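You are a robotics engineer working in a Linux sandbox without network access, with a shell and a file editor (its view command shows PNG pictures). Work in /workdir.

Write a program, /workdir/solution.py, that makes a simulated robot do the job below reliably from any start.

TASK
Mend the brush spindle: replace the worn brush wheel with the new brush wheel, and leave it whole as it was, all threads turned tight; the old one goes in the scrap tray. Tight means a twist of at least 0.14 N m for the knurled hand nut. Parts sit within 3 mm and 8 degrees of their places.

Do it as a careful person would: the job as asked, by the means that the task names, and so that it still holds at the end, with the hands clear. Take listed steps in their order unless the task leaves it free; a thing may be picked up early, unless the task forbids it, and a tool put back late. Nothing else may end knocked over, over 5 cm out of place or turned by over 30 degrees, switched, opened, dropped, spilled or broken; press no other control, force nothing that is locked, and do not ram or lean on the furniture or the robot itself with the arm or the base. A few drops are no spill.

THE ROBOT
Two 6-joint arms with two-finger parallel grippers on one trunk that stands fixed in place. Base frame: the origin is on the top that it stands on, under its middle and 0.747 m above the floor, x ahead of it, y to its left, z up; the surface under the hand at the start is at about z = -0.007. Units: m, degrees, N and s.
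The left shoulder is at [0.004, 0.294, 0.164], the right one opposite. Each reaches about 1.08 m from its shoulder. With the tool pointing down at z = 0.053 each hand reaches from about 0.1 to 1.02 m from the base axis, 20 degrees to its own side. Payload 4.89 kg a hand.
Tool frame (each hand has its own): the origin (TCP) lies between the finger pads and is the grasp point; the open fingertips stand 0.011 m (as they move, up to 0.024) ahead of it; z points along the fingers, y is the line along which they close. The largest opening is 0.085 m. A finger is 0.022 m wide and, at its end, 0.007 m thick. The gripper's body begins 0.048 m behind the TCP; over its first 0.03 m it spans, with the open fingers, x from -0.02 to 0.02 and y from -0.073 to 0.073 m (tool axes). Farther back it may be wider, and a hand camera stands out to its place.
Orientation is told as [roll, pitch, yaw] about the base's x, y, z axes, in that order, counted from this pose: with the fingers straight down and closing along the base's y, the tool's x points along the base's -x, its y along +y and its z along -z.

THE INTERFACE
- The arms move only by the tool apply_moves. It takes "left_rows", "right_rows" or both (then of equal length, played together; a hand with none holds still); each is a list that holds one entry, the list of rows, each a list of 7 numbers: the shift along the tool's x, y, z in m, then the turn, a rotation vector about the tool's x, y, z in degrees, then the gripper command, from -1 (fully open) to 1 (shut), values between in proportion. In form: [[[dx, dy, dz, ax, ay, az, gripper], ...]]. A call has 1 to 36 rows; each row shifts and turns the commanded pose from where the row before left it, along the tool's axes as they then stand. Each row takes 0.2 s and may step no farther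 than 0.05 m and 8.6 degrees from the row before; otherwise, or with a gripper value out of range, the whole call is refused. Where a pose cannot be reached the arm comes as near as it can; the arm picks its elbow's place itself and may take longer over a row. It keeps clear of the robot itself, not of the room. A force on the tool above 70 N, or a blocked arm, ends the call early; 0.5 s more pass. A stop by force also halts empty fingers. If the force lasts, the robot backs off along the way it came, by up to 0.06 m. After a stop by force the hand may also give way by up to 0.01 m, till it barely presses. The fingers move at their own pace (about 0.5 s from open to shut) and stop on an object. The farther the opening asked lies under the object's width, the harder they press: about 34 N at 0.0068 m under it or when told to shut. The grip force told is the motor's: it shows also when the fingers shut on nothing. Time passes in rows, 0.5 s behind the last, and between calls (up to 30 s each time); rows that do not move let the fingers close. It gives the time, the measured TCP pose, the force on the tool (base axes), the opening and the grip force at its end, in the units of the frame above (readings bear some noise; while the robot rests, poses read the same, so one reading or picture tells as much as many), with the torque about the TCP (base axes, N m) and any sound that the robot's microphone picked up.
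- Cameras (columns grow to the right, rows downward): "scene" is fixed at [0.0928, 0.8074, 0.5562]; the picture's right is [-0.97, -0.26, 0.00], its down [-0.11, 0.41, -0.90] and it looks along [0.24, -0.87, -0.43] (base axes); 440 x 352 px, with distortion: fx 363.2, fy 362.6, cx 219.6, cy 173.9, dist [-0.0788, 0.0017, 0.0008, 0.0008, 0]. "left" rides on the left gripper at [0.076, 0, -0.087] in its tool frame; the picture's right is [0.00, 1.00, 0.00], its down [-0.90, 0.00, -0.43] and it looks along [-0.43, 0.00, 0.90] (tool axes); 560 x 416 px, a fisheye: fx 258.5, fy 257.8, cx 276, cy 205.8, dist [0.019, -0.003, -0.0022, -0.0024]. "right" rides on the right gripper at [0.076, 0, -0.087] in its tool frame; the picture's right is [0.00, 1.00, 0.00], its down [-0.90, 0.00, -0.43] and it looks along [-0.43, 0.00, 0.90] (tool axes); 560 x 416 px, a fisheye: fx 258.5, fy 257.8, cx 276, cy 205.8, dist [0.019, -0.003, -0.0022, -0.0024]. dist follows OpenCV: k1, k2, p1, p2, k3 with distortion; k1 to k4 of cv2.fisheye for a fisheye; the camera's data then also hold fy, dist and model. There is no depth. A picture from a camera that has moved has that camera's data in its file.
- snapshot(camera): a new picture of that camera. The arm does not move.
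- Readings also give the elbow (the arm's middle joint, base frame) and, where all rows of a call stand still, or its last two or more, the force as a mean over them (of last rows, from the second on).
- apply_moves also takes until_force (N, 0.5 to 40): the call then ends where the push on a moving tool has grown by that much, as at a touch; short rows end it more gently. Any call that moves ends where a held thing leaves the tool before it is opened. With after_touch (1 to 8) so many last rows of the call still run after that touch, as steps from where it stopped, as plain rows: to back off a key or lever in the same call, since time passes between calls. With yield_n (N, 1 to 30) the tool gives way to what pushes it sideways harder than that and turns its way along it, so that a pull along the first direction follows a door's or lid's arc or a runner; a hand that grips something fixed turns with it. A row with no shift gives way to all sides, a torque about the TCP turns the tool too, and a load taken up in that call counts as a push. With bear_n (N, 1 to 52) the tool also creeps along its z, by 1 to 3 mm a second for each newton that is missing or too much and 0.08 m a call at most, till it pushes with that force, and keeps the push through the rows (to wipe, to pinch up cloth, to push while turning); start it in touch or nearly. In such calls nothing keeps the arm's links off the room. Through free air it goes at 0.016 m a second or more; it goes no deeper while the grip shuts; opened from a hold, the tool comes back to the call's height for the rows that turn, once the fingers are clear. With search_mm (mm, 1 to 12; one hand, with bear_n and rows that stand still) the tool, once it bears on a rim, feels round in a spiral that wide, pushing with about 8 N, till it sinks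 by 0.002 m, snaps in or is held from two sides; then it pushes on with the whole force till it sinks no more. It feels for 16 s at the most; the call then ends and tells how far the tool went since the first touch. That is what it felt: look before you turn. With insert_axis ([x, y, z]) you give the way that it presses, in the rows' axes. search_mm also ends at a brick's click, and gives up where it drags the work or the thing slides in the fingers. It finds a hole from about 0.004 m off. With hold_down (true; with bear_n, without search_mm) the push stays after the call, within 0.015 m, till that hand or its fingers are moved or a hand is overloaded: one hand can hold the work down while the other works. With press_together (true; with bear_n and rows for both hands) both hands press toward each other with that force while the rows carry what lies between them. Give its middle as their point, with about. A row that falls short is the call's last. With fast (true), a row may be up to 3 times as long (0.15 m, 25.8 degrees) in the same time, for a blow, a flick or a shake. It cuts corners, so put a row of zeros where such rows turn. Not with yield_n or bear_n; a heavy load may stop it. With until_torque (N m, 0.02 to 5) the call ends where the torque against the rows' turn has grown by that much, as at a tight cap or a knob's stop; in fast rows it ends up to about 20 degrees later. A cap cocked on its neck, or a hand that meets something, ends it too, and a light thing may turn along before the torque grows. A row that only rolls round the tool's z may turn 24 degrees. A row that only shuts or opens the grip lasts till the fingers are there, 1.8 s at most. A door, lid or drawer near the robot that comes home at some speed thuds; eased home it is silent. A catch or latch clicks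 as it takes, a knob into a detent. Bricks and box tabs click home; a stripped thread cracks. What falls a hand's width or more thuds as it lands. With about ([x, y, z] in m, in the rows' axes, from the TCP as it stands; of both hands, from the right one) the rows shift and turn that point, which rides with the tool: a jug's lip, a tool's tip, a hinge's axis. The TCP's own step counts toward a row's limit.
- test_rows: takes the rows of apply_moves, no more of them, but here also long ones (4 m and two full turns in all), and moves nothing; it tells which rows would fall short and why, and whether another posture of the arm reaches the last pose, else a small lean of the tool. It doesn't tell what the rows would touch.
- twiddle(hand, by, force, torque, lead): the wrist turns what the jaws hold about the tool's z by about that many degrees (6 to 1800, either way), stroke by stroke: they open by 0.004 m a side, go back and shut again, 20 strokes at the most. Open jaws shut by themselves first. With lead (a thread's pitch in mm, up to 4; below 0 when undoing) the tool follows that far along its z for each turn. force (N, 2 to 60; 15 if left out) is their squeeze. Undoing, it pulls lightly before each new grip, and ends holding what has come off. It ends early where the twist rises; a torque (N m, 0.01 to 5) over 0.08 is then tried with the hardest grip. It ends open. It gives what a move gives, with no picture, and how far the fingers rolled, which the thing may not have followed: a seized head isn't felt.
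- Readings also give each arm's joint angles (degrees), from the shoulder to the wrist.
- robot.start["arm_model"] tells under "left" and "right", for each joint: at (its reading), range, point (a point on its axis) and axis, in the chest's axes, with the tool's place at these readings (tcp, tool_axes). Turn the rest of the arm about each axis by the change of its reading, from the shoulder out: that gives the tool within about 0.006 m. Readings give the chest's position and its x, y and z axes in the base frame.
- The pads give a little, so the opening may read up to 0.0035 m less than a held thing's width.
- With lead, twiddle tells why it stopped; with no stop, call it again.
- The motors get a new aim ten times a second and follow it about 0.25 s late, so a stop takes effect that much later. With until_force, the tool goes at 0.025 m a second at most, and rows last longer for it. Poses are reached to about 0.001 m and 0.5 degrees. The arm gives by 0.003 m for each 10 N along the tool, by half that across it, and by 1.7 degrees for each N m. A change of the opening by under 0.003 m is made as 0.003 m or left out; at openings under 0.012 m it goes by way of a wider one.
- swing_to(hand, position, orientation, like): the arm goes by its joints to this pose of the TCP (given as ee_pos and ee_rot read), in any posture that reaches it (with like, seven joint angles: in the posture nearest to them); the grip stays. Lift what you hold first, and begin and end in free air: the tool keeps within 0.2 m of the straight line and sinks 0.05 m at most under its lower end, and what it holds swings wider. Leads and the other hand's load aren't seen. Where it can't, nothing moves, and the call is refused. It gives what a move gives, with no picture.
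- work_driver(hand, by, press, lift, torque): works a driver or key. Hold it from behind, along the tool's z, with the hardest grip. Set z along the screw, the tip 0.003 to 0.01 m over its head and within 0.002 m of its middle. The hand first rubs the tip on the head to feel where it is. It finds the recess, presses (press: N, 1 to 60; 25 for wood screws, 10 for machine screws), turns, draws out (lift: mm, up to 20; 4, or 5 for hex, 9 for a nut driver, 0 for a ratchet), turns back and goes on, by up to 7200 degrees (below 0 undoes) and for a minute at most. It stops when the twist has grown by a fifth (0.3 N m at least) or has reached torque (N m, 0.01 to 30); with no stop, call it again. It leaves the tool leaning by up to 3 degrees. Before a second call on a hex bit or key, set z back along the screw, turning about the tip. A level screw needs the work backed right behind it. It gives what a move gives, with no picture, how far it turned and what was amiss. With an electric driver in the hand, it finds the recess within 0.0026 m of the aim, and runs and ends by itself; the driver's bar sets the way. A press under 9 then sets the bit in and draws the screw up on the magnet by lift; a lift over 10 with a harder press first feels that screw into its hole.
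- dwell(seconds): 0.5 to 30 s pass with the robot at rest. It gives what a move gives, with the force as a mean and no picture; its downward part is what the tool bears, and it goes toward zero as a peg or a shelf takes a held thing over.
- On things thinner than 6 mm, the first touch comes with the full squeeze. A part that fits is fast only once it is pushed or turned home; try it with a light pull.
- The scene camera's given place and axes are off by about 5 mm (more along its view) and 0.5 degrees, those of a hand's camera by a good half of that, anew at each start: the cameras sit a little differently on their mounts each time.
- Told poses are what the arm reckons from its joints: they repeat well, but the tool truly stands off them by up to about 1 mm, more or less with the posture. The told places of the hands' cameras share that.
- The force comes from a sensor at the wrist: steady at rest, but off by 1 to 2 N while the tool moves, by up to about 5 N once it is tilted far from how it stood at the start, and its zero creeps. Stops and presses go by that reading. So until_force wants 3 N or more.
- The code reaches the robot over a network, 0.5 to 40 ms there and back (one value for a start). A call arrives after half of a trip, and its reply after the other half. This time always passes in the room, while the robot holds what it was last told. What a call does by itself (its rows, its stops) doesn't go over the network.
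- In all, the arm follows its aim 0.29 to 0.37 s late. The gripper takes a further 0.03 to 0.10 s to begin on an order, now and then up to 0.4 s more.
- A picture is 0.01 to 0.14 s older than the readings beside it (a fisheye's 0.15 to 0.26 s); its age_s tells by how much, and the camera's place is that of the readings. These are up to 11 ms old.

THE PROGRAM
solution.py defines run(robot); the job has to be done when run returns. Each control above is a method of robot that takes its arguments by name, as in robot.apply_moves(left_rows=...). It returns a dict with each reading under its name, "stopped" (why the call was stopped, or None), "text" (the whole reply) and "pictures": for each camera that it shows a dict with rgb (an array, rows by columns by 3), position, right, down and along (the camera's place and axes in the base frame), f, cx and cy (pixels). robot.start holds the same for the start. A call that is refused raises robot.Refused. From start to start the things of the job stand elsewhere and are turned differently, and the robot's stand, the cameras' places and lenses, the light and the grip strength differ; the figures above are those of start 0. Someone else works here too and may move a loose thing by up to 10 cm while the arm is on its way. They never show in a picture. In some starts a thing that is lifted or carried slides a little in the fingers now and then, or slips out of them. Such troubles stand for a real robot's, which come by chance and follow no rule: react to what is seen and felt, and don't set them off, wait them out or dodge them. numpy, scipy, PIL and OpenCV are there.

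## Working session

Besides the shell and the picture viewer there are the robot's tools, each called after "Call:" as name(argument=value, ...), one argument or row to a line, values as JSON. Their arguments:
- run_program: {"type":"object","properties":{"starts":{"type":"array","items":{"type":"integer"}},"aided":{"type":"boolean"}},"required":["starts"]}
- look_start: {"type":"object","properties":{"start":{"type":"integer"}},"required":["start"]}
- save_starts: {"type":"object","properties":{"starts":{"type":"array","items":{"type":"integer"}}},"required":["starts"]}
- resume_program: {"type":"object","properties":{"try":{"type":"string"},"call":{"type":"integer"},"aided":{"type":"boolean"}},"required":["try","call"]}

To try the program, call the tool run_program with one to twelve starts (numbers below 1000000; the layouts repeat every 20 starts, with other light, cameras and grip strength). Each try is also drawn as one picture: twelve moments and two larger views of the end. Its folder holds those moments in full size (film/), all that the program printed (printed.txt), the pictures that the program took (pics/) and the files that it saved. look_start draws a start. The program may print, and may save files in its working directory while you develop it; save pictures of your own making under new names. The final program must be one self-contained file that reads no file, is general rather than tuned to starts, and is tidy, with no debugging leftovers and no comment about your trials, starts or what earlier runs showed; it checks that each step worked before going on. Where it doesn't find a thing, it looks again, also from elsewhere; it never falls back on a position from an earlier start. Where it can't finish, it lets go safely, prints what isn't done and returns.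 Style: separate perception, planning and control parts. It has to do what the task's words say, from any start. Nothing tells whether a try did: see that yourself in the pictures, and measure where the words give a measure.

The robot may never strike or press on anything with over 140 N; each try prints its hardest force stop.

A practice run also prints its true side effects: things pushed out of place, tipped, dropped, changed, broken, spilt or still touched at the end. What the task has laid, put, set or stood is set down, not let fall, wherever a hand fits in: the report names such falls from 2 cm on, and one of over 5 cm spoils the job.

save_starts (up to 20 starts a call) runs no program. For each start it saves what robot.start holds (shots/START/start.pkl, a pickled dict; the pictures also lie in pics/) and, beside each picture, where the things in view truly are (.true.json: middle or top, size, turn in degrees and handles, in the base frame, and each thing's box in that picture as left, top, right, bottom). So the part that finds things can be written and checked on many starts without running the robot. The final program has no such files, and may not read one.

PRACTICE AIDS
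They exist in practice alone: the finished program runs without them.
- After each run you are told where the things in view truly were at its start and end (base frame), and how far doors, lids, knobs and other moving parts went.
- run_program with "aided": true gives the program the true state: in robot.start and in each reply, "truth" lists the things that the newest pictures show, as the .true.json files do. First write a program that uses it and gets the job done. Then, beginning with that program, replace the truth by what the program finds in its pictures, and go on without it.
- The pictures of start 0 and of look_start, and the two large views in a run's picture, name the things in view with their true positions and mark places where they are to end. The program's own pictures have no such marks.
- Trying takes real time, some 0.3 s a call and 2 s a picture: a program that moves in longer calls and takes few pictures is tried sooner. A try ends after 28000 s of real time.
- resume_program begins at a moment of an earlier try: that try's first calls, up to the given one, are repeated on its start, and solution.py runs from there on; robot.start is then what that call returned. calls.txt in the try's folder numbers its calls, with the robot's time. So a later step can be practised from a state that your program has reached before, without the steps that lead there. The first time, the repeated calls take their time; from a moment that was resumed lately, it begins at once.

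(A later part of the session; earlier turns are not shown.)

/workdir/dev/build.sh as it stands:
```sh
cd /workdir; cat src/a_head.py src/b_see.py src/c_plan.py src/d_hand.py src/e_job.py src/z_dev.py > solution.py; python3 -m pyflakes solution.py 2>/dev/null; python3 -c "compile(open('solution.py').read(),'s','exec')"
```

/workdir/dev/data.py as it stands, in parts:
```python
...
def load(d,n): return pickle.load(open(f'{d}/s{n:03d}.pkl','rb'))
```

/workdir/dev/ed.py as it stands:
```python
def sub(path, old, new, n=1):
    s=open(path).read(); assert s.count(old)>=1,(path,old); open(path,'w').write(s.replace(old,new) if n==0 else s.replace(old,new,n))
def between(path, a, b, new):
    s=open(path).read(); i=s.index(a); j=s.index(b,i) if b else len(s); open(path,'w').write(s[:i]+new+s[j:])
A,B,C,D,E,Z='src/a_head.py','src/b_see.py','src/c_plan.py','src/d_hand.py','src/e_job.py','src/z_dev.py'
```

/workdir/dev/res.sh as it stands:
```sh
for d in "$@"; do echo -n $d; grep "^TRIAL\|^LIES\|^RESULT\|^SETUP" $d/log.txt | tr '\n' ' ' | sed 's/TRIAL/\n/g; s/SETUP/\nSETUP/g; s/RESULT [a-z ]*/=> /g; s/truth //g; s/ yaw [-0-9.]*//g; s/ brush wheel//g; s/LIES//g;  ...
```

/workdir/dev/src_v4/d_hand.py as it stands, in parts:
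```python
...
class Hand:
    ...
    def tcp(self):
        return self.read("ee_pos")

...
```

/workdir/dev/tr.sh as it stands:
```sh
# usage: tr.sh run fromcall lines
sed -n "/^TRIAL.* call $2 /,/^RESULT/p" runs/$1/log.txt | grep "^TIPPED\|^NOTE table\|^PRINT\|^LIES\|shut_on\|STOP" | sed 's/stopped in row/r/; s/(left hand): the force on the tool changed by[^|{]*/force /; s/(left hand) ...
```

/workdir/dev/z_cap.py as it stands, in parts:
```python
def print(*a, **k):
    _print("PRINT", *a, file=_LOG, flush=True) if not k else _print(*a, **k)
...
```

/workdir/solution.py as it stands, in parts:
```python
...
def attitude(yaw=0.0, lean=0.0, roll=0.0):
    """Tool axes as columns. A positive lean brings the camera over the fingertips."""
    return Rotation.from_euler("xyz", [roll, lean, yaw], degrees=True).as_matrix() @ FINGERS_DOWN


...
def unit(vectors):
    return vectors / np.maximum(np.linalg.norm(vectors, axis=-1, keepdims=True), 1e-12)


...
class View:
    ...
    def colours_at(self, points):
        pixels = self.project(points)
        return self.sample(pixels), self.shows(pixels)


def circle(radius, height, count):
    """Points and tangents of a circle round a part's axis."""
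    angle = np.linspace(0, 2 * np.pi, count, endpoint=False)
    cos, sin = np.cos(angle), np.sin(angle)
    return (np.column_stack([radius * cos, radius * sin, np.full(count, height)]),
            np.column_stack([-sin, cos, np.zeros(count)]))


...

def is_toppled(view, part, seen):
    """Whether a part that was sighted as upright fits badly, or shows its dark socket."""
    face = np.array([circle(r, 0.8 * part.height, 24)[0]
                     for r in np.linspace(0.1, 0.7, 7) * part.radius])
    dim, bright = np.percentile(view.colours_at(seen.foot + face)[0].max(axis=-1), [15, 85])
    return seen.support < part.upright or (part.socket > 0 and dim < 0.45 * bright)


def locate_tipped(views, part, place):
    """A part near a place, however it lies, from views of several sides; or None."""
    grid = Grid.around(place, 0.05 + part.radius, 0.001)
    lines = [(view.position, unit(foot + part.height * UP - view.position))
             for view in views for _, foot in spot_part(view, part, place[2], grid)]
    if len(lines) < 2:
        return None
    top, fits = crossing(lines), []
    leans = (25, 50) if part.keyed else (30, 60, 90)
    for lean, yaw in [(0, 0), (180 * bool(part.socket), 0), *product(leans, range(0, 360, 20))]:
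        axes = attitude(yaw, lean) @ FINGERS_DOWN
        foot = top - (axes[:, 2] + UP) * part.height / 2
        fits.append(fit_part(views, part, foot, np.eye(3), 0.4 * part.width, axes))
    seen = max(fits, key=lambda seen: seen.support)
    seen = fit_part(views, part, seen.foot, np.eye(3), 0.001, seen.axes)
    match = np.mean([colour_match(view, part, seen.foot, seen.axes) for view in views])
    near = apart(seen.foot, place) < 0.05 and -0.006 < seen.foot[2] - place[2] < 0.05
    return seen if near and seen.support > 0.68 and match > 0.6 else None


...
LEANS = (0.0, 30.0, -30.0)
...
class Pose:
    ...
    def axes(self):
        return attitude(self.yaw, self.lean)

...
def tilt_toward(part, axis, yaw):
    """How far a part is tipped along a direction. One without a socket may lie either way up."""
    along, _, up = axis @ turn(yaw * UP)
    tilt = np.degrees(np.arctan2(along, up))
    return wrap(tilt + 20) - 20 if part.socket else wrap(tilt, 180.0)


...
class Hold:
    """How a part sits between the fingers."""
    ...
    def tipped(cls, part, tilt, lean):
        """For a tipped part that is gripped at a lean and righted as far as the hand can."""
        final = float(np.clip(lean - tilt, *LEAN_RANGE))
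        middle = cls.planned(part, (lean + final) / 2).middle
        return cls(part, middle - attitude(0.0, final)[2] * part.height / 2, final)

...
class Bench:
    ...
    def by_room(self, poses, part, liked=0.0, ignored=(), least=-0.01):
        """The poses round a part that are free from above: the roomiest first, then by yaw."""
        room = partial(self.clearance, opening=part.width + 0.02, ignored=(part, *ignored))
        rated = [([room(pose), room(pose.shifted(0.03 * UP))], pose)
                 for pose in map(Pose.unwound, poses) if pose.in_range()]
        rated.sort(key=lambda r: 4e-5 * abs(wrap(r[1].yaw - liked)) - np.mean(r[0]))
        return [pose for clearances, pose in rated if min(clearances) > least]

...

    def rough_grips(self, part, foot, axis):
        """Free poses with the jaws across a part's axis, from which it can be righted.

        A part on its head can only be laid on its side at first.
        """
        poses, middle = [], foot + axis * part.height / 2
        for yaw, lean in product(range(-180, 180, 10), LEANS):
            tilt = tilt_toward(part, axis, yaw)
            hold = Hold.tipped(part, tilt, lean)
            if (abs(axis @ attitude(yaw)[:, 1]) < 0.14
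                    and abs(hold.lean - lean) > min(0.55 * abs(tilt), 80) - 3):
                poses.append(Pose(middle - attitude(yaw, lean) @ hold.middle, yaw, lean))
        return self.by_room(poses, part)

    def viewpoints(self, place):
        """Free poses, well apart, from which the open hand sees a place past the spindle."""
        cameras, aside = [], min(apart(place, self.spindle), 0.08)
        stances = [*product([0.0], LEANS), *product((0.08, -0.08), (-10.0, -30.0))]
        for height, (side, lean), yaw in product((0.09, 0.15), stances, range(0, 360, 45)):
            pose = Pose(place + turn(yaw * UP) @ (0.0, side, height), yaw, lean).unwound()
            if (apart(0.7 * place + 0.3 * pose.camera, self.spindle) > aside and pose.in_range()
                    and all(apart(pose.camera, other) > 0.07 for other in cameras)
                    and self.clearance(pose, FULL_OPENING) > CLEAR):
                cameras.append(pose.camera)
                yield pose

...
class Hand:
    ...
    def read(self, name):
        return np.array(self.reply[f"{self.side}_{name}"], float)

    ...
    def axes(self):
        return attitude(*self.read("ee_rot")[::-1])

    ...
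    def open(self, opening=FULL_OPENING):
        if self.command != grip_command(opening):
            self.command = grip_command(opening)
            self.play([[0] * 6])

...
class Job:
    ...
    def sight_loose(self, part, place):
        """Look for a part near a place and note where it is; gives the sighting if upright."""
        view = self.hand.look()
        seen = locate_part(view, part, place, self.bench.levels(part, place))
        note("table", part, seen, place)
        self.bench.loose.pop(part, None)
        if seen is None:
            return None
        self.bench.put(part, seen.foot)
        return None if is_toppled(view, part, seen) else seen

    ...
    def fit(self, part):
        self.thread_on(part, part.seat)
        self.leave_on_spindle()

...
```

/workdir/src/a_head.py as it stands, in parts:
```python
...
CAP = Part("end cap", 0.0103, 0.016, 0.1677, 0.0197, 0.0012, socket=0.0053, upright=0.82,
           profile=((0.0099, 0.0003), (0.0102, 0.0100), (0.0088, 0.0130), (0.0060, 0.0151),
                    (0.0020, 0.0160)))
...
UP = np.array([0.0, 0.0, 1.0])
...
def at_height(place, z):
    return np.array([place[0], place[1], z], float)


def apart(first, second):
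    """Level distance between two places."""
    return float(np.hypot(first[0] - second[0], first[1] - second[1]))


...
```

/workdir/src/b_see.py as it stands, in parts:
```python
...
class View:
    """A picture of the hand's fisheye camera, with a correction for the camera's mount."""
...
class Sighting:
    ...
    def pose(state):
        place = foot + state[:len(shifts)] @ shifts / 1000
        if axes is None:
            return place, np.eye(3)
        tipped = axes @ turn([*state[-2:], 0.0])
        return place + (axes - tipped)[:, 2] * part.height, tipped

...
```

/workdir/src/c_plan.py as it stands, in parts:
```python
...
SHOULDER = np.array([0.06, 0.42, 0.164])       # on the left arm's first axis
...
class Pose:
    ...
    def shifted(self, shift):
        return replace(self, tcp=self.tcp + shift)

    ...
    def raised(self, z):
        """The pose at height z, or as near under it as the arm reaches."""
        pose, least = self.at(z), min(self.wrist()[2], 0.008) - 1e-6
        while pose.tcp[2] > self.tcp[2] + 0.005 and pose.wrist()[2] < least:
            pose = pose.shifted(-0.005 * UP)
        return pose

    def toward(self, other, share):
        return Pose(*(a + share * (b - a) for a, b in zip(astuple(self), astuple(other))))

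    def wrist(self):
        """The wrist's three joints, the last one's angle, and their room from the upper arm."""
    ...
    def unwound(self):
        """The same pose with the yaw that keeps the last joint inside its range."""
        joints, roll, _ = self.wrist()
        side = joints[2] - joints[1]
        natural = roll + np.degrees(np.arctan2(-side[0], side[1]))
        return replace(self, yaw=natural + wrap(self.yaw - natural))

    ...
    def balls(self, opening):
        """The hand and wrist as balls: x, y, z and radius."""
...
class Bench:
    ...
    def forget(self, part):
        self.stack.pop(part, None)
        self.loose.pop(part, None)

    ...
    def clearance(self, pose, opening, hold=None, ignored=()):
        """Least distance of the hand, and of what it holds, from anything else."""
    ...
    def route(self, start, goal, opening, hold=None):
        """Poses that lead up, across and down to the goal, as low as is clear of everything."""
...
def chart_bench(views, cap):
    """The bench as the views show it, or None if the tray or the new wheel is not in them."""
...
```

```bash
cd /workdir; cat > /tmp/e.py <<'E'
exec(open('dev/ed.py').read())
between(B,"def is_toppled","def locate_tipped",'''def wrong_way_up(view, part, seen):
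    """Whether the view shows a part's dark socket where the sighting has its closed top."""
    if not part.socket or unit(view.position - seen.foot) @ seen.axes[:, 2] < 0.3:
        return False
    top = np.array([circle(share * part.radius, 0.8 * part.height, 24)[0]
                    for share in np.linspace(0.1, 0.7, 7)])
    colours = view.colours_at(seen.foot + top @ seen.axes.T)[0]
    dim, bright = np.percentile(colours.max(axis=-1), [15, 85])
    return dim < 0.45 * bright


''')
sub(B,"    seen = max(fits, key=lambda seen: seen.support)\n","    seen = max(fits, key=lambda fit: fit.support - any(wrong_way_up(v, part, fit) for v in views))\n")
sub(E,"None if is_toppled(view, part, seen) else seen","None if seen.support < part.upright or wrong_way_up(view, part, seen) else seen")
between(C,"    def rough_grips","    def viewpoints",'''    def rough_grips(self, part, foot, axis):
        """Free poses with the jaws across a part's axis; first those from which it can be righted.

        A part on its head can only be laid on its side at first.
        """
        righting, others, middle = [], [], foot + axis * part.height / 2
        for yaw, lean in product(range(-180, 180, 10), LEANS):
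            if abs(axis @ attitude(yaw)[:, 1]) < 0.14:
                tilt = tilt_toward(part, axis, yaw)
                hold = Hold.tipped(part, tilt, lean)
                enough = abs(hold.lean - lean) > min(0.55 * abs(tilt), 80) - 3
                (righting if enough else others).append(
                    Pose(middle - attitude(yaw, lean) @ hold.middle, yaw, lean))
        return self.by_room(righting, part)[:6] + self.by_room(others, part)

''')
E
python3 /tmp/e.py; sed -i "s/^J=.*/J=[('037_start7',17),('037_start7',30),('037_start15',119),('036_start15',189),('036_start15',141),('036_start12',81),('036_start12',24),('037_start9',91),('037_start12',48),('036_start18',58)]/" dev/capo.py; python3 dev/capo.py; sh dev/build.sh; cat dev/z_cap.py >> solution.py
```

```text
037_start15 119 166 (array([ 0.24,  0.06, -0.97]), 0.96, array([0.5, 0.2, 0.4]))
037_start7 30 173 (array([ 0.11,  0.  , -0.99]), 0.94, array([ 0. , -0.1,  0.5]))
036_start18 58 90 (array([-1.  ,  0.03, -0.04]), 0.98, array([-0.4,  0.4, -0.2]))
036_start15 189 90 (array([-0.19,  0.3 ,  0.93]), 0.83, array([ 0.2, -0.6,  2.1]))
036_start12 24 90 (array([-0.78, -0.62, -0.  ]), 0.99, array([0.8, 1.1, 0.3]))
036_start15 141 90 (array([-0.87,  0.5 , -0.  ]), 0.89, array([ 0.4, -0.2,  1.1]))
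037_start9 91 90 (array([ 0.97,  0.23, -0.02]), 0.89, array([-1.1, -0.2,  1. ]))
036_start12 81 104 (array([-0.84,  0.47, -0.27]), 0.83, array([0.9, 0.9, 0.9]))
037_start7 17 173 (array([ 0.1 ,  0.01, -0.99]), 0.91, array([0.6, 0.4, 0.4]))
037_start12 48 166 (array([ 0.08, -0.18, -0.98]), 0.89, array([ 0.5,  0.5, -0.4]))
```

Call:
run_program(
  starts=[18,7,2,10],
  aided=true,
)

```text
start 18: the program ran to its end; ended at 1842 s after 1123 calls; force stops 0; side effects: none; picture: runs/038_start18/film.png
truly, at the start (base frame, m): spindle stand middle [0.339, 0.157, 0.079], turned -83.0 degrees; black brush wheel middle [0.339, 0.157, 0.048], turned -83.0 degrees; new brush wheel middle [0.472, 0.031, 0.004], turned -172.0 degrees; buffing wheel middle [0.339, 0.157, 0.119], turned -83.0 degrees; clamp flange middle [0.339, 0.157, 0.136], turned -83.0 degrees; knurled hand nut middle [0.339, 0.157, 0.149], turned -83.0 degrees; end cap middle [0.339, 0.157, 0.167], turned -83.0 degrees; worn brush wheel middle [0.339, 0.157, 0.084], turned -83.0 degrees; scrap tray inside top [0.265, -0.061, -0.005], turned -113.0 degrees; leaflet middle [0.73, 0.055, 0.124], turned -95.0 degrees; spares box lid middle [0.81, 0.519, 0.058], turned -96.0 degrees; spares box middle [0.81, 0.519, 0.029], turned -96.0 degrees
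truly, at the end (base frame, m): spindle stand middle [0.338, 0.156, 0.079], turned -84.0 degrees; black brush wheel middle [0.338, 0.156, 0.048], turned -83.0 degrees; new brush wheel middle [0.472, 0.031, 0.004], turned -172.0 degrees; buffing wheel middle [0.338, 0.156, 0.119], turned -84.0 degrees; clamp flange middle [0.338, 0.156, 0.136], turned -84.0 degrees; knurled hand nut middle [0.338, 0.156, 0.149], turned 86.0 degrees; end cap middle [0.338, 0.156, 0.167], turned 159.0 degrees; worn brush wheel middle [0.338, 0.156, 0.084], turned -83.0 degrees; scrap tray inside top [0.265, -0.061, -0.005], turned -113.0 degrees; scrap tray middle [0.265, -0.061, 0.002], turned -113.0 degrees

start 7: the program ran to its end; ended at 1537 s after 926 calls; force stops 1, the hardest at 121 N; side effects: none; picture: runs/038_start7/film.png
truly, at the start (base frame, m): spindle stand middle [0.32, -0.024, 0.082], turned -33.0 degrees; black brush wheel middle [0.32, -0.024, 0.051], turned -33.0 degrees; new brush wheel middle [0.333, 0.199, 0.007], turned 66.0 degrees; buffing wheel middle [0.32, -0.024, 0.122], turned -33.0 degrees; clamp flange middle [0.32, -0.024, 0.139], turned -33.0 degrees; knurled hand nut middle [0.32, -0.024, 0.152], turned -33.0 degrees; end cap middle [0.32, -0.024, 0.17], turned -33.0 degrees; worn brush wheel middle [0.32, -0.024, 0.086], turned -33.0 degrees; scrap tray inside top [0.364, -0.239, -0.002], turned -112.0 degrees; leaflet middle [0.575, 0.013, 0.127], turned -89.0 degrees; bearing oil bottle cap middle [0.71, -0.491, 0.113], turned -90.0 degrees
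truly, at the end (base frame, m): spindle stand middle [0.324, -0.022, 0.082], turned -33.0 degrees; black brush wheel middle [0.324, -0.021, 0.051], turned -32.0 degrees; new brush wheel middle [0.333, 0.199, 0.007], turned 66.0 degrees; buffing wheel middle [0.324, -0.022, 0.122], turned -42.0 degrees; clamp flange middle [0.324, -0.021, 0.139], turned -52.0 degrees; knurled hand nut middle [0.324, -0.022, 0.152], turned -142.0 degrees; end cap middle [0.204, 0.062, 0.002], turned -176.0 degrees; worn brush wheel middle [0.324, -0.021, 0.086], turned -32.0 degrees; scrap tray inside top [0.364, -0.239, -0.002], turned -112.0 degrees; leaflet middle [0.575, 0.013, 0.127], turned -89.0 degrees; scrap tray middle [0.364, -0.239, 0.005], turned -112.0 degrees

start 2: the program ran to its end; ended at 2417 s after 1178 calls; force stops 0; side effects: none; picture: runs/038_start2/film.png
truly, at the start (base frame, m): spindle stand middle [0.209, 0.055, 0.088], turned -79.0 degrees; black brush wheel middle [0.209, 0.055, 0.056], turned -79.0 degrees; new brush wheel middle [0.337, 0.188, 0.013], turned 160.0 degrees; buffing wheel middle [0.209, 0.055, 0.128], turned -79.0 degrees; clamp flange middle [0.209, 0.055, 0.145], turned -79.0 degrees; knurled hand nut middle [0.209, 0.055, 0.158], turned -79.0 degrees; end cap middle [0.209, 0.055, 0.176], turned -79.0 degrees; worn brush wheel middle [0.209, 0.055, 0.092], turned -79.0 degrees; scrap tray inside top [0.33, -0.124, 0.004], turned -105.0 degrees; leaflet middle [0.589, 0.084, 0.133], turned -80.0 degrees; scrap tray middle [0.33, -0.124, 0.011], turned -105.0 degrees; bearing oil bottle cap middle [0.668, -0.387, 0.119], turned -84.0 degrees
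truly, at the end (base frame, m): spindle stand middle [0.209, 0.055, 0.088], turned -79.0 degrees; black brush wheel middle [0.209, 0.055, 0.056], turned -79.0 degrees; new brush wheel middle [0.337, 0.188, 0.013], turned 160.0 degrees; buffing wheel middle [0.209, 0.055, 0.128], turned -79.0 degrees; clamp flange middle [0.209, 0.055, 0.145], turned -79.0 degrees; knurled hand nut middle [0.209, 0.055, 0.158], turned -66.0 degrees; end cap middle [0.491, 0.496, 0.01], turned -130.0 degrees; worn brush wheel middle [0.209, 0.055, 0.092], turned -79.0 degrees; scrap tray inside top [0.33, -0.124, 0.004], turned -105.0 degrees; spares box lid middle [0.534, 0.624, 0.067], turned -81.0 degrees; spares box middle [0.534, 0.624, 0.038], turned -81.0 degrees; leaflet middle [0.589, 0.084, 0.133], turned -80.0 degrees

start 10: the program ran to its end; ended at 1277 s after 871 calls; force stops 0; side effects: none; picture: runs/038_start10/film.png
truly, at the start (base frame, m): spindle stand middle [0.452, 0.096, 0.081], turned -88.0 degrees; black brush wheel middle [0.452, 0.096, 0.05], turned -88.0 degrees; new brush wheel middle [0.253, 0.027, 0.006], turned 96.0 degrees; buffing wheel middle [0.452, 0.096, 0.122], turned -88.0 degrees; clamp flange middle [0.452, 0.096, 0.139], turned -88.0 degrees; knurled hand nut middle [0.452, 0.096, 0.151], turned -88.0 degrees; end cap middle [0.452, 0.096, 0.169], turned -88.0 degrees; worn brush wheel middle [0.452, 0.096, 0.086], turned -88.0 degrees; scrap tray inside top [0.443, -0.1, -0.003], turned -101.0 degrees; scrap tray middle [0.443, -0.1, 0.004], turned -101.0 degrees; leaflet middle [0.716, 0.114, 0.126], turned -91.0 degrees
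truly, at the end (base frame, m): spindle stand middle [0.452, 0.096, 0.081], turned -88.0 degrees; black brush wheel middle [0.452, 0.096, 0.05], turned -88.0 degrees; new brush wheel middle [0.253, 0.027, 0.006], turned 96.0 degrees; buffing wheel middle [0.452, 0.096, 0.122], turned -88.0 degrees; clamp flange middle [0.452, 0.096, 0.139], turned -88.0 degrees; knurled hand nut middle [0.452, 0.096, 0.151], turned 129.0 degrees; end cap middle [0.452, 0.096, 0.169], turned 165.0 degrees; worn brush wheel middle [0.452, 0.096, 0.086], turned -88.0 degrees; scrap tray inside top [0.443, -0.1, -0.003], turned -101.0 degrees; leaflet middle [0.716, 0.114, 0.126], turned -91.0 degrees; scrap tray middle [0.443, -0.1, 0.004], turned -101.0 degrees
```

```bash
cd /workdir; sh dev/res.sh runs/038*; grep -n "STOP" runs/038_start7/log.txt | grep -v "changed by\|torque" | cut -c1-330; cat dev/at.sh
```

```text
runs/038_start10
 drop end cap 124  [479 410 1] tilt 173 => True 241 [511 240 1] tilt 0 
 drop hand nut 255  [411 249 11] tilt 90 => True 335 [312 160 0] tilt 0 
 drop end cap 349  [559 299 3] tilt 90 => True 430 [510 241 1] tilt 0 
 drop end cap 444  [528 288 1] tilt 173 => True 536 [510 241 1] tilt 0 
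SETUP FAILED hand nut stopped in row 16 (left hand): the held thing left the tool; the commanded pose is now t
 drop end cap 566  [563 321 3] tilt 90 => True 647 [511 240 1] tilt 0 
 drop end cap 661  [474 388 1] tilt 173 => True 778 [511 241 1] tilt 0 
 screw the hand nut tight True [452 96 151] tilt 180 
 press the end cap on True [452 96 151] tilt 180 

runs/038_start18
 drop end cap 126  [247 500 1] tilt 90 => True 276 [389 300 -1] tilt 0 
 drop hand nut 290  [519 188 -2] tilt 180 => True 338 [450 260 -2] tilt 180 
 drop end cap 352  [579 236 -1] tilt 173 => True 493 [390 300 -1] tilt 0 
 drop end cap 507  [594 187 1] tilt 90 => True 611 [390 299 -1] tilt 0 
 drop hand nut 625  [442 108 -2] tilt 0 => True 693 [451 260 -2] tilt 0 
 drop end cap 707  [633 180 -1] tilt 173 => True 932 [490 160 -1] tilt 0 
 drop end cap 946  [358 521 1] tilt 90 => True 1026 [490 160 -1] tilt 0 
 screw the hand nut tight True [338 156 149] tilt 0 
 press the end cap on True [338 156 149] tilt 0 

runs/038_start2
 drop end cap 125  [489 477 10] tilt 90 => True 250 [411 19 8] tilt 0 
 drop hand nut 264  [309 279 7] tilt 0 => True 312 [371 78 7] tilt 0 
 drop end cap 326  [339 385 8] tilt 173 => True 443 [350 -1 8] tilt 0 
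 drop end cap 457  [491 496 10] tilt 90 => False 754 [491 496 10] tilt 90 
 drop hand nut 772  [387 -18 7] tilt 0 => True 825 [191 -201 7] tilt 0 
 screw the hand nut tight True [209 55 158] tilt 0 
 press the end cap on False [209 55 158] tilt 0 

runs/038_start7
 drop end cap 125  [220 109 4] tilt 90 => True 180 [210 80 2] tilt 0 
 drop hand nut 195  None => True 275 None 
 drop end cap 289  None => False 452 None 
 drop hand nut 470  [142 32 1] tilt 0 => True 583 None 
 screw the hand nut tight True [320 -23 152] tilt 180 
 press the end cap on False [324 -22 152] tilt 180 

403:357 t548.2 park>touch_down>travel>move [341.1 112.5 194.5] [0.2 16.3 36.6] F [0.5 1.0 -0.1] Tz 0.0 op 0.0 28.9 STOP stopped in row 24 (left hand): the held thing left the tool; the commanded pose is now the measured one {'heard': 'thud'} 
591:520 t792.7 fetch>pick_up>grip_roughly>feel [147.6 34.2 72.5] [0.2 -30.1 -159.9] F [1.3 0.4 -0.2] Tz -0.06 op 0.0 21.9 STOP stopped in row 11 (left hand): the held thing left the tool; the commanded pose is now the measured one  
796:708 t1114.5 thread_on>pick_up>grip_roughly>feel [157.8 -211.8 33.4] [1.1 -30.2 -130.3] F [0.2 0.6 -0.8] Tz -0.05 op 0.038 0.1 STOP stopped in row 27 (left hand): the arm was blocked (forearm on something outside); the commanded pose is now the measured one {'the left forearm leant on something, up to 75 N': '', 'hardest pres
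835:745 t1175.8 thread_on>pick_up>grip_roughly>feel [157.2 -211.3 33.0] [1.2 -30.0 -130.6] F [0.2 0.6 -0.7] Tz -0.06 op 0.0376 0.2 STOP stopped in row 27 (left hand): the arm was blocked (forearm on something outside); the commanded pose is now the measured one {'the left forearm leant on something, up to 76 N': '', 'hardest pre
880:788 t1280.1 thread_on>pick_up>grip_roughly>feel [158.2 -211.6 33.5] [1.2 -30.2 -130.7] F [0.1 0.0 -1.0] Tz -0.08 op 0.0376 0.0 STOP stopped in row 27 (left hand): the arm was blocked (forearm on something outside); the commanded pose is now the measured one {'the left forearm leant on something, up to 80 N': '', 'hardest pre
935:836 t1349.5 thread_on>pick_up>grip_roughly>feel [155.9 -210.6 33.2] [1.2 -30.1 -130.6] F [0.4 1.0 -0.4] Tz -0.06 op 0.0376 0.0 STOP stopped in row 27 (left hand): the arm was blocked (forearm on something outside); the commanded pose is now the measured one {'the left forearm leant on something, up to 72 N': '', 'hardest pre
975:874 t1440.8 thread_on>pick_up>grip_roughly>open [159.3 -218.2 24.0] [1.5 -30.6 -130.9] F [1.2 0.9 1.3] Tz -0.03 op 0.0203 36.1 STOP stopped in row 1 (left hand): the arm was blocked (forearm on something outside); the commanded pose is now the measured one {'the left forearm leant on something, up to 71 N': '', 'hardest pres
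979:878 t1453.7 park>touch_down>travel>move [174.1 -65.9 75.0] [-2.0 40.6 29.1] F [0.7 1.5 -1.1] Tz -0.05 op 0.0203 35.8 STOP stopped in row 36 (left hand): the force on the tool passed its limit at 121 N (the readings are from after the stop); the command {'hardest press of base, trunk or arm so far': '77 N', 'stops so far': '6
# usage: at.sh run call before after
grep -v "^ \|^Trace\|^$\|SNAP\|>rest" runs/$1/log.txt | grep -B$3 -A$4 "^$2 " | sed 's/stopped in row/r/; s/(left hand): the force on the tool changed by[^|{]*/force /; s/(left hand): //; s/; the commanded pose[^|{]*/ /; s/^\([0-9]* t[0-9.]*\) [a-z_>]*>\([a-z_]*>[a-z_]*\) /\1 \2 /; s/  */ /g' | cut -c1-190
```

```bash
cd /workdir; sh dev/at.sh 038_start7 874 8 9; grep -c "leant" runs/0[23]*/log.txt | grep -v ":0"; sh dev/tr.sh 038_start7 289 14; grep "^878 " runs/038_start7/log.txt | cut -c200-700; ls runs/038_start7/film
```

```text
863 t1423.9 travel>move [148.2 -224.0 84.3] [0.2 -30.1 -179.9] F [-0.2 0.9 -1.0] Tz 0.04 op 0.0851 0.1 {'hardest press of base, trunk or arm so far': '77 N', 'stops so far': 4} 
866 TEST every row is in reach
867 t1427.0 travel>move [148.3 -224.1 84.2] [0.0 -30.1 -135.1] F [0.5 0.8 -0.6] Tz -0.04 op 0.0851 0.1 {'hardest press of base, trunk or arm so far': '77 N', 'stops so far': 4} 
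TIPPED end cap [148.3 -224.5 -5.6] 126 2 ('[150.8 -221.2 10.0]', '[-0.13 -0.26 -0.96]', 0.96) truth [150 -223 2] tilt 166 yaw -6.0
870 TEST every row is in reach
871 t1432.2 grip_roughly>open [148.4 -224.1 84.2] [0.0 -30.1 -135.1] F [0.5 0.9 -0.6] Tz -0.04 op 0.0376 0.1 {'hardest press of base, trunk or arm so far': '77 N', 'stops so far': 4} 
872 t1433.2 travel>move [156.9 -215.1 67.8] [-0.1 -30.1 -130.0] F [0.2 1.1 -0.3] Tz -0.03 op 0.0376 0.0 {'hardest press of base, trunk or arm so far': '77 N', 'stops so far': 4} 
873 t1439.2 grip_roughly>feel [159.2 -217.5 23.0] [1.1 -30.4 -130.6] F [0.3 0.8 -0.9] Tz -0.05 op 0.0376 0.0 {'the left forearm leant on something, up to 58 N': '', 'hardest press of base, t
874 t1440.8 grip_roughly>open [159.3 -218.2 24.0] [1.5 -30.6 -130.9] F [1.2 0.9 1.3] Tz -0.03 op 0.0203 36.1 STOP r 1 the arm was blocked (forearm on something outside) {'the left forearm le
875 t1441.6 shut_on>open [159.2 -218.1 24.0] [1.5 -30.6 -130.9] F [0.4 1.0 -1.3] Tz -0.04 op 0.0203 35.5 {'the left forearm leant on something, up to 17 N': '', 'hardest press of base, trunk
876 t1444.1 grip_roughly>feel [157.1 -215.3 68.3] [0.3 -30.2 -130.2] F [-0.2 2.0 -0.5] Tz 0.02 op 0.0203 36.0 {'the left forearm leant on something, up to 6 N': '', 'hardest press of base, t
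877 TEST every row is in reach
878 t1453.7 travel>move [174.1 -65.9 75.0] [-2.0 40.6 29.1] F [0.7 1.5 -1.1] Tz -0.05 op 0.0203 35.8 STOP r 36 the force on the tool passed its limit at 121 N (the readings are from after th
PRINT Setback: r 36 the force on the tool passed its limit at 121 N (the readings are from after the stop) 
879 TEST every row is in reach
880 t1459.3 travel>move [187.8 84.4 58.6] [0.3 54.1 27.7] F [0.0 0.4 -0.8] Tz -0.04 op 0.0203 35.7 {'hardest press of base, trunk or arm so far': '77 N', 'stops so far': '6, the hardest at 1
881 t1461.1 touch_down>feel [183.4 87.9 31.2] [-0.3 55.2 28.7] F [0.7 0.3 0.1] Tz -0.09 op 0.0203 36.1 {'hardest press of base, trunk or arm so far': '77 N', 'stops so far': '6, the hardest 
882 t1463.5 touch_down>feel [182.5 87.0 17.2] [-0.3 55.2 28.6] F [-0.3 0.8 1.3] Tz 0.0 op 0.0203 36.0 STOP r 9 force {'hardest press of base, trunk or arm so far': '77 N', 'stops so far': '6
runs/033_start9/log.txt:8
runs/038_start7/log.txt:8
LIES None
table end cap snap 40 [53.6 -17.6 0.0] sup 0.60 
TIPPED end cap [263.7 62.0 -5.6] 41 3 ([266.1 62.0 10.3], [0.03 -0.12 -0.99], 0.92) None
315 grip_roughly>feel [257.4 68.7 19.4] [0.1 -30.1 -40.4]  op 0.038 0.0 STOP r 26 force 
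318 shut_on>open [257.1 68.5 20.8] [0.1 -30.2 -40.4]  op 0.0213 34.9 
323 touch_down>feel [419.3 271.1 17.6] [0.0 54.9 50.0]  op 0.0207 34.6 STOP r 9 force 
table end cap snap 44 [1.2 -4.2 -2.7] sup 0.72 
PRINT Setback: the end cap is not where it was set down
table end cap snap 46 [2.7 3.1 0.0] sup 0.64 
TIPPED end cap [413.9 258.9 -5.6] 47 3 ([415.1 261.6 7.2], [-0.56 -0.81 -0.19], 0.94) None
354 shut_on>open [407.5 251.0 22.1] [-0.1 -0.1 49.7]  op 0.0199 36.5 
357 travel>move [341.1 112.5 194.5] [0.2 16.3 36.6]  op 0.0 28.9 STOP r 24 the held thing left the tool {heard: thud} 
PRINT Setback: r 24 the held thing left the tool 
table end cap snap 57 [-1.0 0.1 0.0] sup 0.96 

N (the readings are from after the stop); the command {'hardest press of base, trunk or arm so far': '77 N', 'stops so far': '6, the hardest at 121 N'} | in hand [-6.5 0.1 -1.5] t118
00_0s.png
01_47s.png
02_84s.png
03_140s.png
04_231s.png
05_364s.png
06_518s.png
07_713s.png
08_890s.png
09_1096s.png
10_1282s.png
11_1537s.png
```

View /workdir/runs/038_start7/film.png

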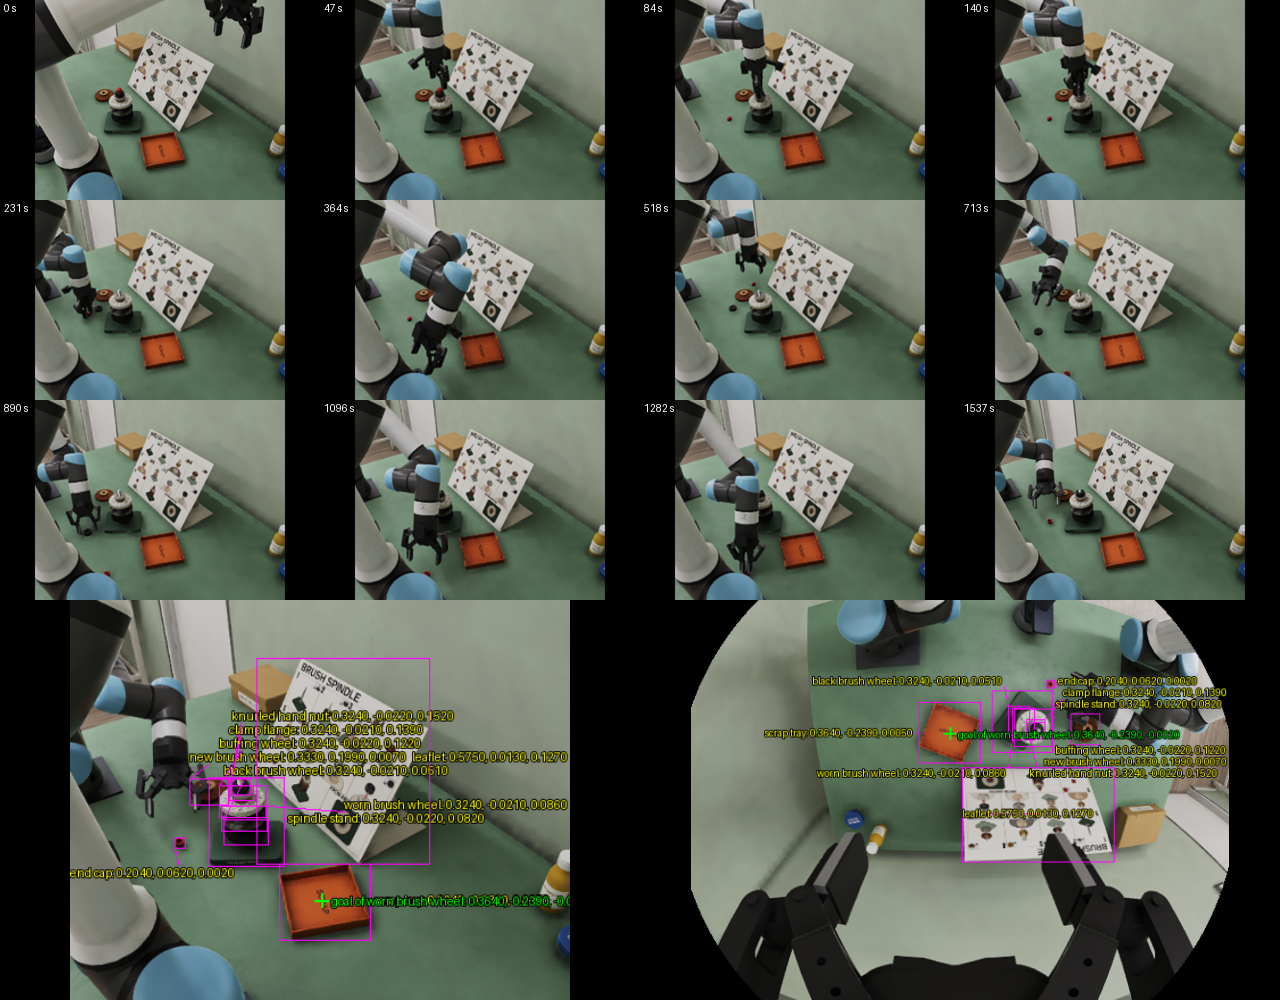

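```bash
cd /workdir; grep "leant" runs/033_start9/log.txt | cut -c1-200 | head -4; cat > dev/hit.py <<'E'
import pickle,sys
exec(open('src/a_head.py').read()+open('src/b_see.py').read()+open('src/c_plan.py').read())
np.set_printoptions(precision=3,suppress=True)
d='runs/038_start7'
last=pickle.load(open(f'{d}/s126.pkl','rb'))
V=[View(pickle.load(open(f'{d}/s{i:03d}.pkl','rb')),last['mount']) for i in range(3)]
b=chart_bench(V,last['spindle']+CAP.seat*UP); b.forget(CAP)
a=Pose(np.array([.1571,-.2153,.0683]),-130.2,-30.2); print(a.wrist(), a.unwound().yaw)
low=Pose(np.array([.1578,-.2118,.0334]),-130.2,-30.2); print(low.wrist(), b.clearance(low,.038))
g=Pose(np.array([.1878,.0844,.0586]),28,55); print(g.wrist())
hold=Hold.tipped(CAP,166,-30)
way=b.route(a,g,.02,hold)
for p in way: print(p.tcp,p.yaw,p.lean,round(b.clearance(p,.02,hold),3))
for s in np.linspace(0,1,21):
    p=way[0].toward(way[1],s); print(round(s,2),p.tcp,round(p.yaw),round(p.lean),round(b.clearance(p,.02,hold),3),p.wrist()[0][0])
h=Pose(np.array([.174,-.066,.075]),29,40.6); print(b.clearance(h,.02,hold),h.balls(.02))
E
python3 dev/hit.py; grep -n "^87[6-9]" runs/038_start7/calls.txt | cut -c1-300
```

```text
343 t567.6 park>touch_down>travel>move [659.9 332.7 345.2] [-0.3 30.2 -60.7] F [-0.7 -1.2 -0.5] Tz -0.04 op 0.0384 29.9 STOP stopped in row 27 (left hand): the arm was blocked (hand on something outsi
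345 t568.7 park>touch_down>travel>move [659.8 333.1 339.2] [-0.4 30.2 -60.7] F [-0.4 -1.1 -0.5] Tz -0.01 op 0.0384 30.3 STOP stopped in row 3 (left hand): the arm was blocked; the commanded pose is no
347 t570.0 park>touch_down>travel>move [659.8 333.1 318.1] [-0.3 30.2 -60.7] F [-0.5 -1.2 -0.7] Tz -0.02 op 0.0384 30.1 STOP stopped in row 4 (left hand): the arm was blocked; the commanded pose is no
349 t571.6 park>touch_down>travel>move [659.5 332.9 285.6] [-0.4 30.3 -60.8] F [-0.6 -1.0 -0.8] Tz -0.03 op 0.0384 30.6 STOP stopped in row 5 (left hand): the arm was blocked; the commanded pose is no
(array([[ 0.236, -0.122,  0.277],
       [ 0.184, -0.038,  0.26 ],
       [ 0.292,  0.028,  0.26 ]]), np.float64(-69.10934047824793), np.float64(0.33071419768744853)) -130.2
(array([[ 0.236, -0.119,  0.243],
       [ 0.185, -0.035,  0.225],
       [ 0.292,  0.032,  0.225]]), np.float64(-69.39204479018079), np.float64(0.32747068773414634)) 0.01764223398772328
(array([[0.363, 0.177, 0.197],
       [0.295, 0.2  , 0.268],
       [0.335, 0.321, 0.268]]), np.float64(31.137396626169156), np.float64(0.10261566004440645))
[ 0.157 -0.215  0.068] -130.2 -30.2 0.03
[ 0.172 -0.065  0.068] -130.2 -30.2 0.013
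[ 0.172 -0.065  0.068] 28 55 -0.051
[0.188 0.084 0.068] 28 55 0.03
[0.188 0.084 0.059] 28 55 0.03
0.0 [ 0.157 -0.215  0.068] -130 -30 0.03 [ 0.236 -0.122  0.277]
0.05 [ 0.158 -0.208  0.068] -130 -30 0.029 [ 0.236 -0.115  0.277]
0.1 [ 0.159 -0.2    0.068] -130 -30 0.028 [ 0.237 -0.107  0.277]
0.15 [ 0.159 -0.193  0.068] -130 -30 0.027 [ 0.238 -0.1    0.277]
0.2 [ 0.16  -0.185  0.068] -130 -30 0.027 [ 0.239 -0.092  0.277]
0.25 [ 0.161 -0.178  0.068] -130 -30 0.026 [ 0.24  -0.085  0.277]
0.3 [ 0.162 -0.17   0.068] -130 -30 0.026 [ 0.24  -0.077  0.277]
0.35 [ 0.162 -0.163  0.068] -130 -30 0.024 [ 0.241 -0.07   0.277]
0.4 [ 0.163 -0.155  0.068] -130 -30 0.019 [ 0.242 -0.062  0.277]
0.45 [ 0.164 -0.148  0.068] -130 -30 0.015 [ 0.243 -0.055  0.277]
0.5 [ 0.165 -0.14   0.068] -130 -30 0.012 [ 0.243 -0.047  0.277]
0.55 [ 0.166 -0.133  0.068] -130 -30 0.009 [ 0.244 -0.04   0.277]
0.6 [ 0.166 -0.125  0.068] -130 -30 0.007 [ 0.245 -0.032  0.277]
0.65 [ 0.167 -0.118  0.068] -130 -30 0.005 [ 0.246 -0.025  0.277]
0.7 [ 0.168 -0.11   0.068] -130 -30 0.004 [ 0.246 -0.017  0.277]
0.75 [ 0.169 -0.103  0.068] -130 -30 0.004 [ 0.247 -0.01   0.277]
0.8 [ 0.169 -0.095  0.068] -130 -30 0.005 [ 0.248 -0.002  0.277]
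0.85 [ 0.17  -0.088  0.068] -130 -30 0.006 [0.249 0.005 0.277]
0.9 [ 0.171 -0.08   0.068] -130 -30 0.008 [0.249 0.013 0.277]
0.95 [ 0.172 -0.073  0.068] -130 -30 0.01 [0.25  0.02  0.277]
1.0 [ 0.172 -0.065  0.068] -130 -30 0.013 [0.251 0.028 0.277]
0.008013691218986464 [[ 0.175 -0.082  0.067  0.012]
 [ 0.194 -0.079  0.089  0.018]
 [ 0.229 -0.088  0.119  0.028]
 [ 0.161 -0.057  0.067  0.012]
 [ 0.174 -0.042  0.089  0.018]
 [ 0.185 -0.007  0.119  0.028]
 [ 0.225 -0.038  0.143  0.04 ]
 [ 0.265 -0.016  0.196  0.045]
 [ 0.18  -0.062  0.2    0.028]
 [ 0.312  0.01   0.259  0.058]
 [ 0.24   0.075  0.285  0.058]
 [ 0.326  0.169  0.285  0.058]]
876:876 1444.1 s apply_moves
877:877 1445.1 s test_rows
878:878 1453.7 s apply_moves
879:879 1454.4 s test_rows
```

```bash
cd /workdir; cat > solution.py <<'E'
import numpy as np
from PIL import Image
from scipy.spatial.transform import Rotation
def run(robot):
    s=robot.start
    print({k:v for k,v in s.items() if k.startswith('left') })
    print(s['text'][-700:])
    Image.fromarray(np.asarray(robot.snapshot(camera='scene')['pictures']['scene']['rgb'],np.uint8)).save('a.png')
    Image.fromarray(np.asarray(robot.snapshot(camera='right')['pictures']['right']['rgb'],np.uint8)).save('b.png')
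    print(s.get('arm_model',{}).get('left'))
E
cat >> dev/hit.py <<'E'
print('routes')
start,goal=a,g
lowest = min(max(start.tcp[2], goal.tcp[2]), b.table + 0.27)
middle = start.toward(goal, 0.5)
away = unit(at_height(middle.tcp - SHOULDER, 0.0))
wide = middle.shifted(away * max(0.0, 0.4 - apart(middle.tcp, SHOULDER)))
detours = ([], [wide], [replace(start, tcp=wide.tcp), replace(goal, tcp=wide.tcp)])
for rise in np.arange(0.0, b.table + 0.37 - lowest, 0.03):
    out=[]
    for detour in detours:
        stops = [pose.raised(lowest + rise) for pose in (start, *detour, goal)]
        out.append(min(b.clearance(a.toward(c, share), .02, hold) for a, c in zip(stops, stops[1:]) for share in np.linspace(0, 1, 15)))
    print(round(rise,2),np.array(out))
E
python3 dev/hit.py | sed -n '/routes/,$p'
```

```text
routes
0.0 [-0.072 -0.072 -0.062]
0.03 [-0.072 -0.072 -0.062]
0.06 [-0.072 -0.072 -0.062]
0.09 [-0.072 -0.072 -0.062]
0.12 [-0.072 -0.072 -0.062]
0.15 [-0.072 -0.072 -0.062]
0.18 [-0.072 -0.072 -0.062]
0.21 [-0.072 -0.072 -0.062]
0.24 [-0.072 -0.072 -0.062]
0.27 [-0.072 -0.072 -0.062]
```

Call:
resume_program(
  try="038_start7",
  call=708,
)

```text
start 7: the program ran to its end; ended at 1115 s after 2 calls; force stops 0; side effects: none; picture: runs/039_start7/film.png
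truly, at the start (base frame, m): spindle stand middle [0.32, -0.024, 0.082], turned -33.0 degrees; black brush wheel middle [0.32, -0.024, 0.051], turned -33.0 degrees; new brush wheel middle [0.333, 0.199, 0.007], turned 66.0 degrees; buffing wheel middle [0.32, -0.024, 0.122], turned -33.0 degrees; clamp flange middle [0.32, -0.024, 0.139], turned -33.0 degrees; knurled hand nut middle [0.32, -0.024, 0.152], turned -33.0 degrees; end cap middle [0.32, -0.024, 0.17], turned -33.0 degrees; worn brush wheel middle [0.32, -0.024, 0.086], turned -33.0 degrees; scrap tray inside top [0.364, -0.239, -0.002], turned -112.0 degrees; leaflet middle [0.575, 0.013, 0.127], turned -89.0 degrees; bearing oil bottle cap middle [0.71, -0.491, 0.113], turned -90.0 degrees
truly, at the end (base frame, m): spindle stand middle [0.32, -0.024, 0.082], turned -33.0 degrees; black brush wheel middle [0.32, -0.023, 0.051], turned -33.0 degrees; new brush wheel middle [0.333, 0.199, 0.007], turned 66.0 degrees; buffing wheel middle [0.32, -0.023, 0.122], turned -33.0 degrees; clamp flange middle [0.32, -0.023, 0.139], turned -33.0 degrees; knurled hand nut middle [0.32, -0.024, 0.152], turned -142.0 degrees; end cap middle [0.151, -0.223, 0.002], turned -6.0 degrees; worn brush wheel middle [0.32, -0.023, 0.086], turned -33.0 degrees; scrap tray inside top [0.364, -0.239, -0.002], turned -112.0 degrees; scrap tray middle [0.364, -0.239, 0.005], turned -112.0 degrees
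{'left_ee_pos': [0.1579, -0.2118, 0.0335], 'left_ee_rot': [1.1, -30.2, -130.3], 'left_wrist_force': [0.2, 0.6, -0.8], 'left_ft_torque': [-0.14, 0.07, -0.05], 'left_opening': 0.038, 'left_gripper_force': 0.0, 'left_joint angles': [58.3, 29.6, 0.0, 112.8, 153.8, 61.8, -68.8], 'left_elbow': [0.164, 0.2379, 0.534], "left joints allow a turn about the tool's z of": [100.0, -240.0]}
right_ee_pos: [0.2998, -0.2204, 0.6598]
right_ee_rot: [0.0, 0.0, 0.0]
right_wrist_force: [-0.2, -0.8, -0.2]
right_ft_torque: [0.11, -0.01, 0.03]
right_opening: 0.0851
right_gripper_force: 0.2
right_joint angles: [14.4, -6.8, 0.0, 43.1, 36.3, 90.0, 14.4]
right_elbow: [0.0088, -0.4259, 0.5859]
left joints allow a turn about the tool's z of: [100.0, -240.0]
the left forearm leant on something, up to 75 N
chest position: [0.0001, -0.0001, 0.164]
chest axes: [[1.0, 0.0, 0.0], [0.0, 1.0, 0.0], [0.0, 0.0, 1.0]]
hardest press of base, trunk or arm so far: 75 N
stops so far: 1
stopped in row 27 (left hand): the arm was blocked (forearm on something outside); the commanded pose is now the measured one
{'at': [21.4, -0.31, 0.01, 78.59, 78.3, 89.94, 21.44], 'range': [[-170.0, 170.0], [-95.0, 112.0], [0.0, 0.0], [2.0, 164.0], [-66.0, 273.0], [-170.0, 170.0], [-175.0, 175.0]], 'point': [[0.06, 0.42, 0.0], [0.0097, 0.2915, 0.0], [0.0097, 0.2915, 0.0], [0.0553, 0.4143, 0.425], [0.4127, 0.2743, 0.5047], [0.3664, 0.156, 0.5047], [0.4595, 0.1194, 0.4047]], 'axis': [[0.0, 0.0, -1.0], [0.3648, 0.9311, 0.0], [0.0, 0.0, 0.0], [0.3648, 0.9311, 0.0], [-0.3648, -0.9311, 0.0], [0.9311, -0.3648, 0.0004], [0.0, 0.0011, 1.0]], 'slides': [False, False, False, False, False, False, False], 'tcp': [0.4595, 0.1193, 0.2627], 'tool_axes': [[-1.0, -0.0008, 0.0], [-0.0008, 1.0, -0.0011], [0.0, -0.0011, -1.0]]}
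```

```bash
cd /workdir; python3 -c "
from PIL import Image
a=Image.open('runs/039_start7/a.png');b=Image.open('runs/039_start7/b.png');import glob
c=Image.open(sorted(glob.glob('runs/039_start7/film/*'))[0]);print(a.size,b.size,c.size)
o=Image.new('RGB',(1160,480));o.paste(a.resize((600,480)),(0,0));o.paste(b,(600,0));o.save('/tmp/o.png')"
```

```text
(440, 352) (560, 416) (640, 400)
```

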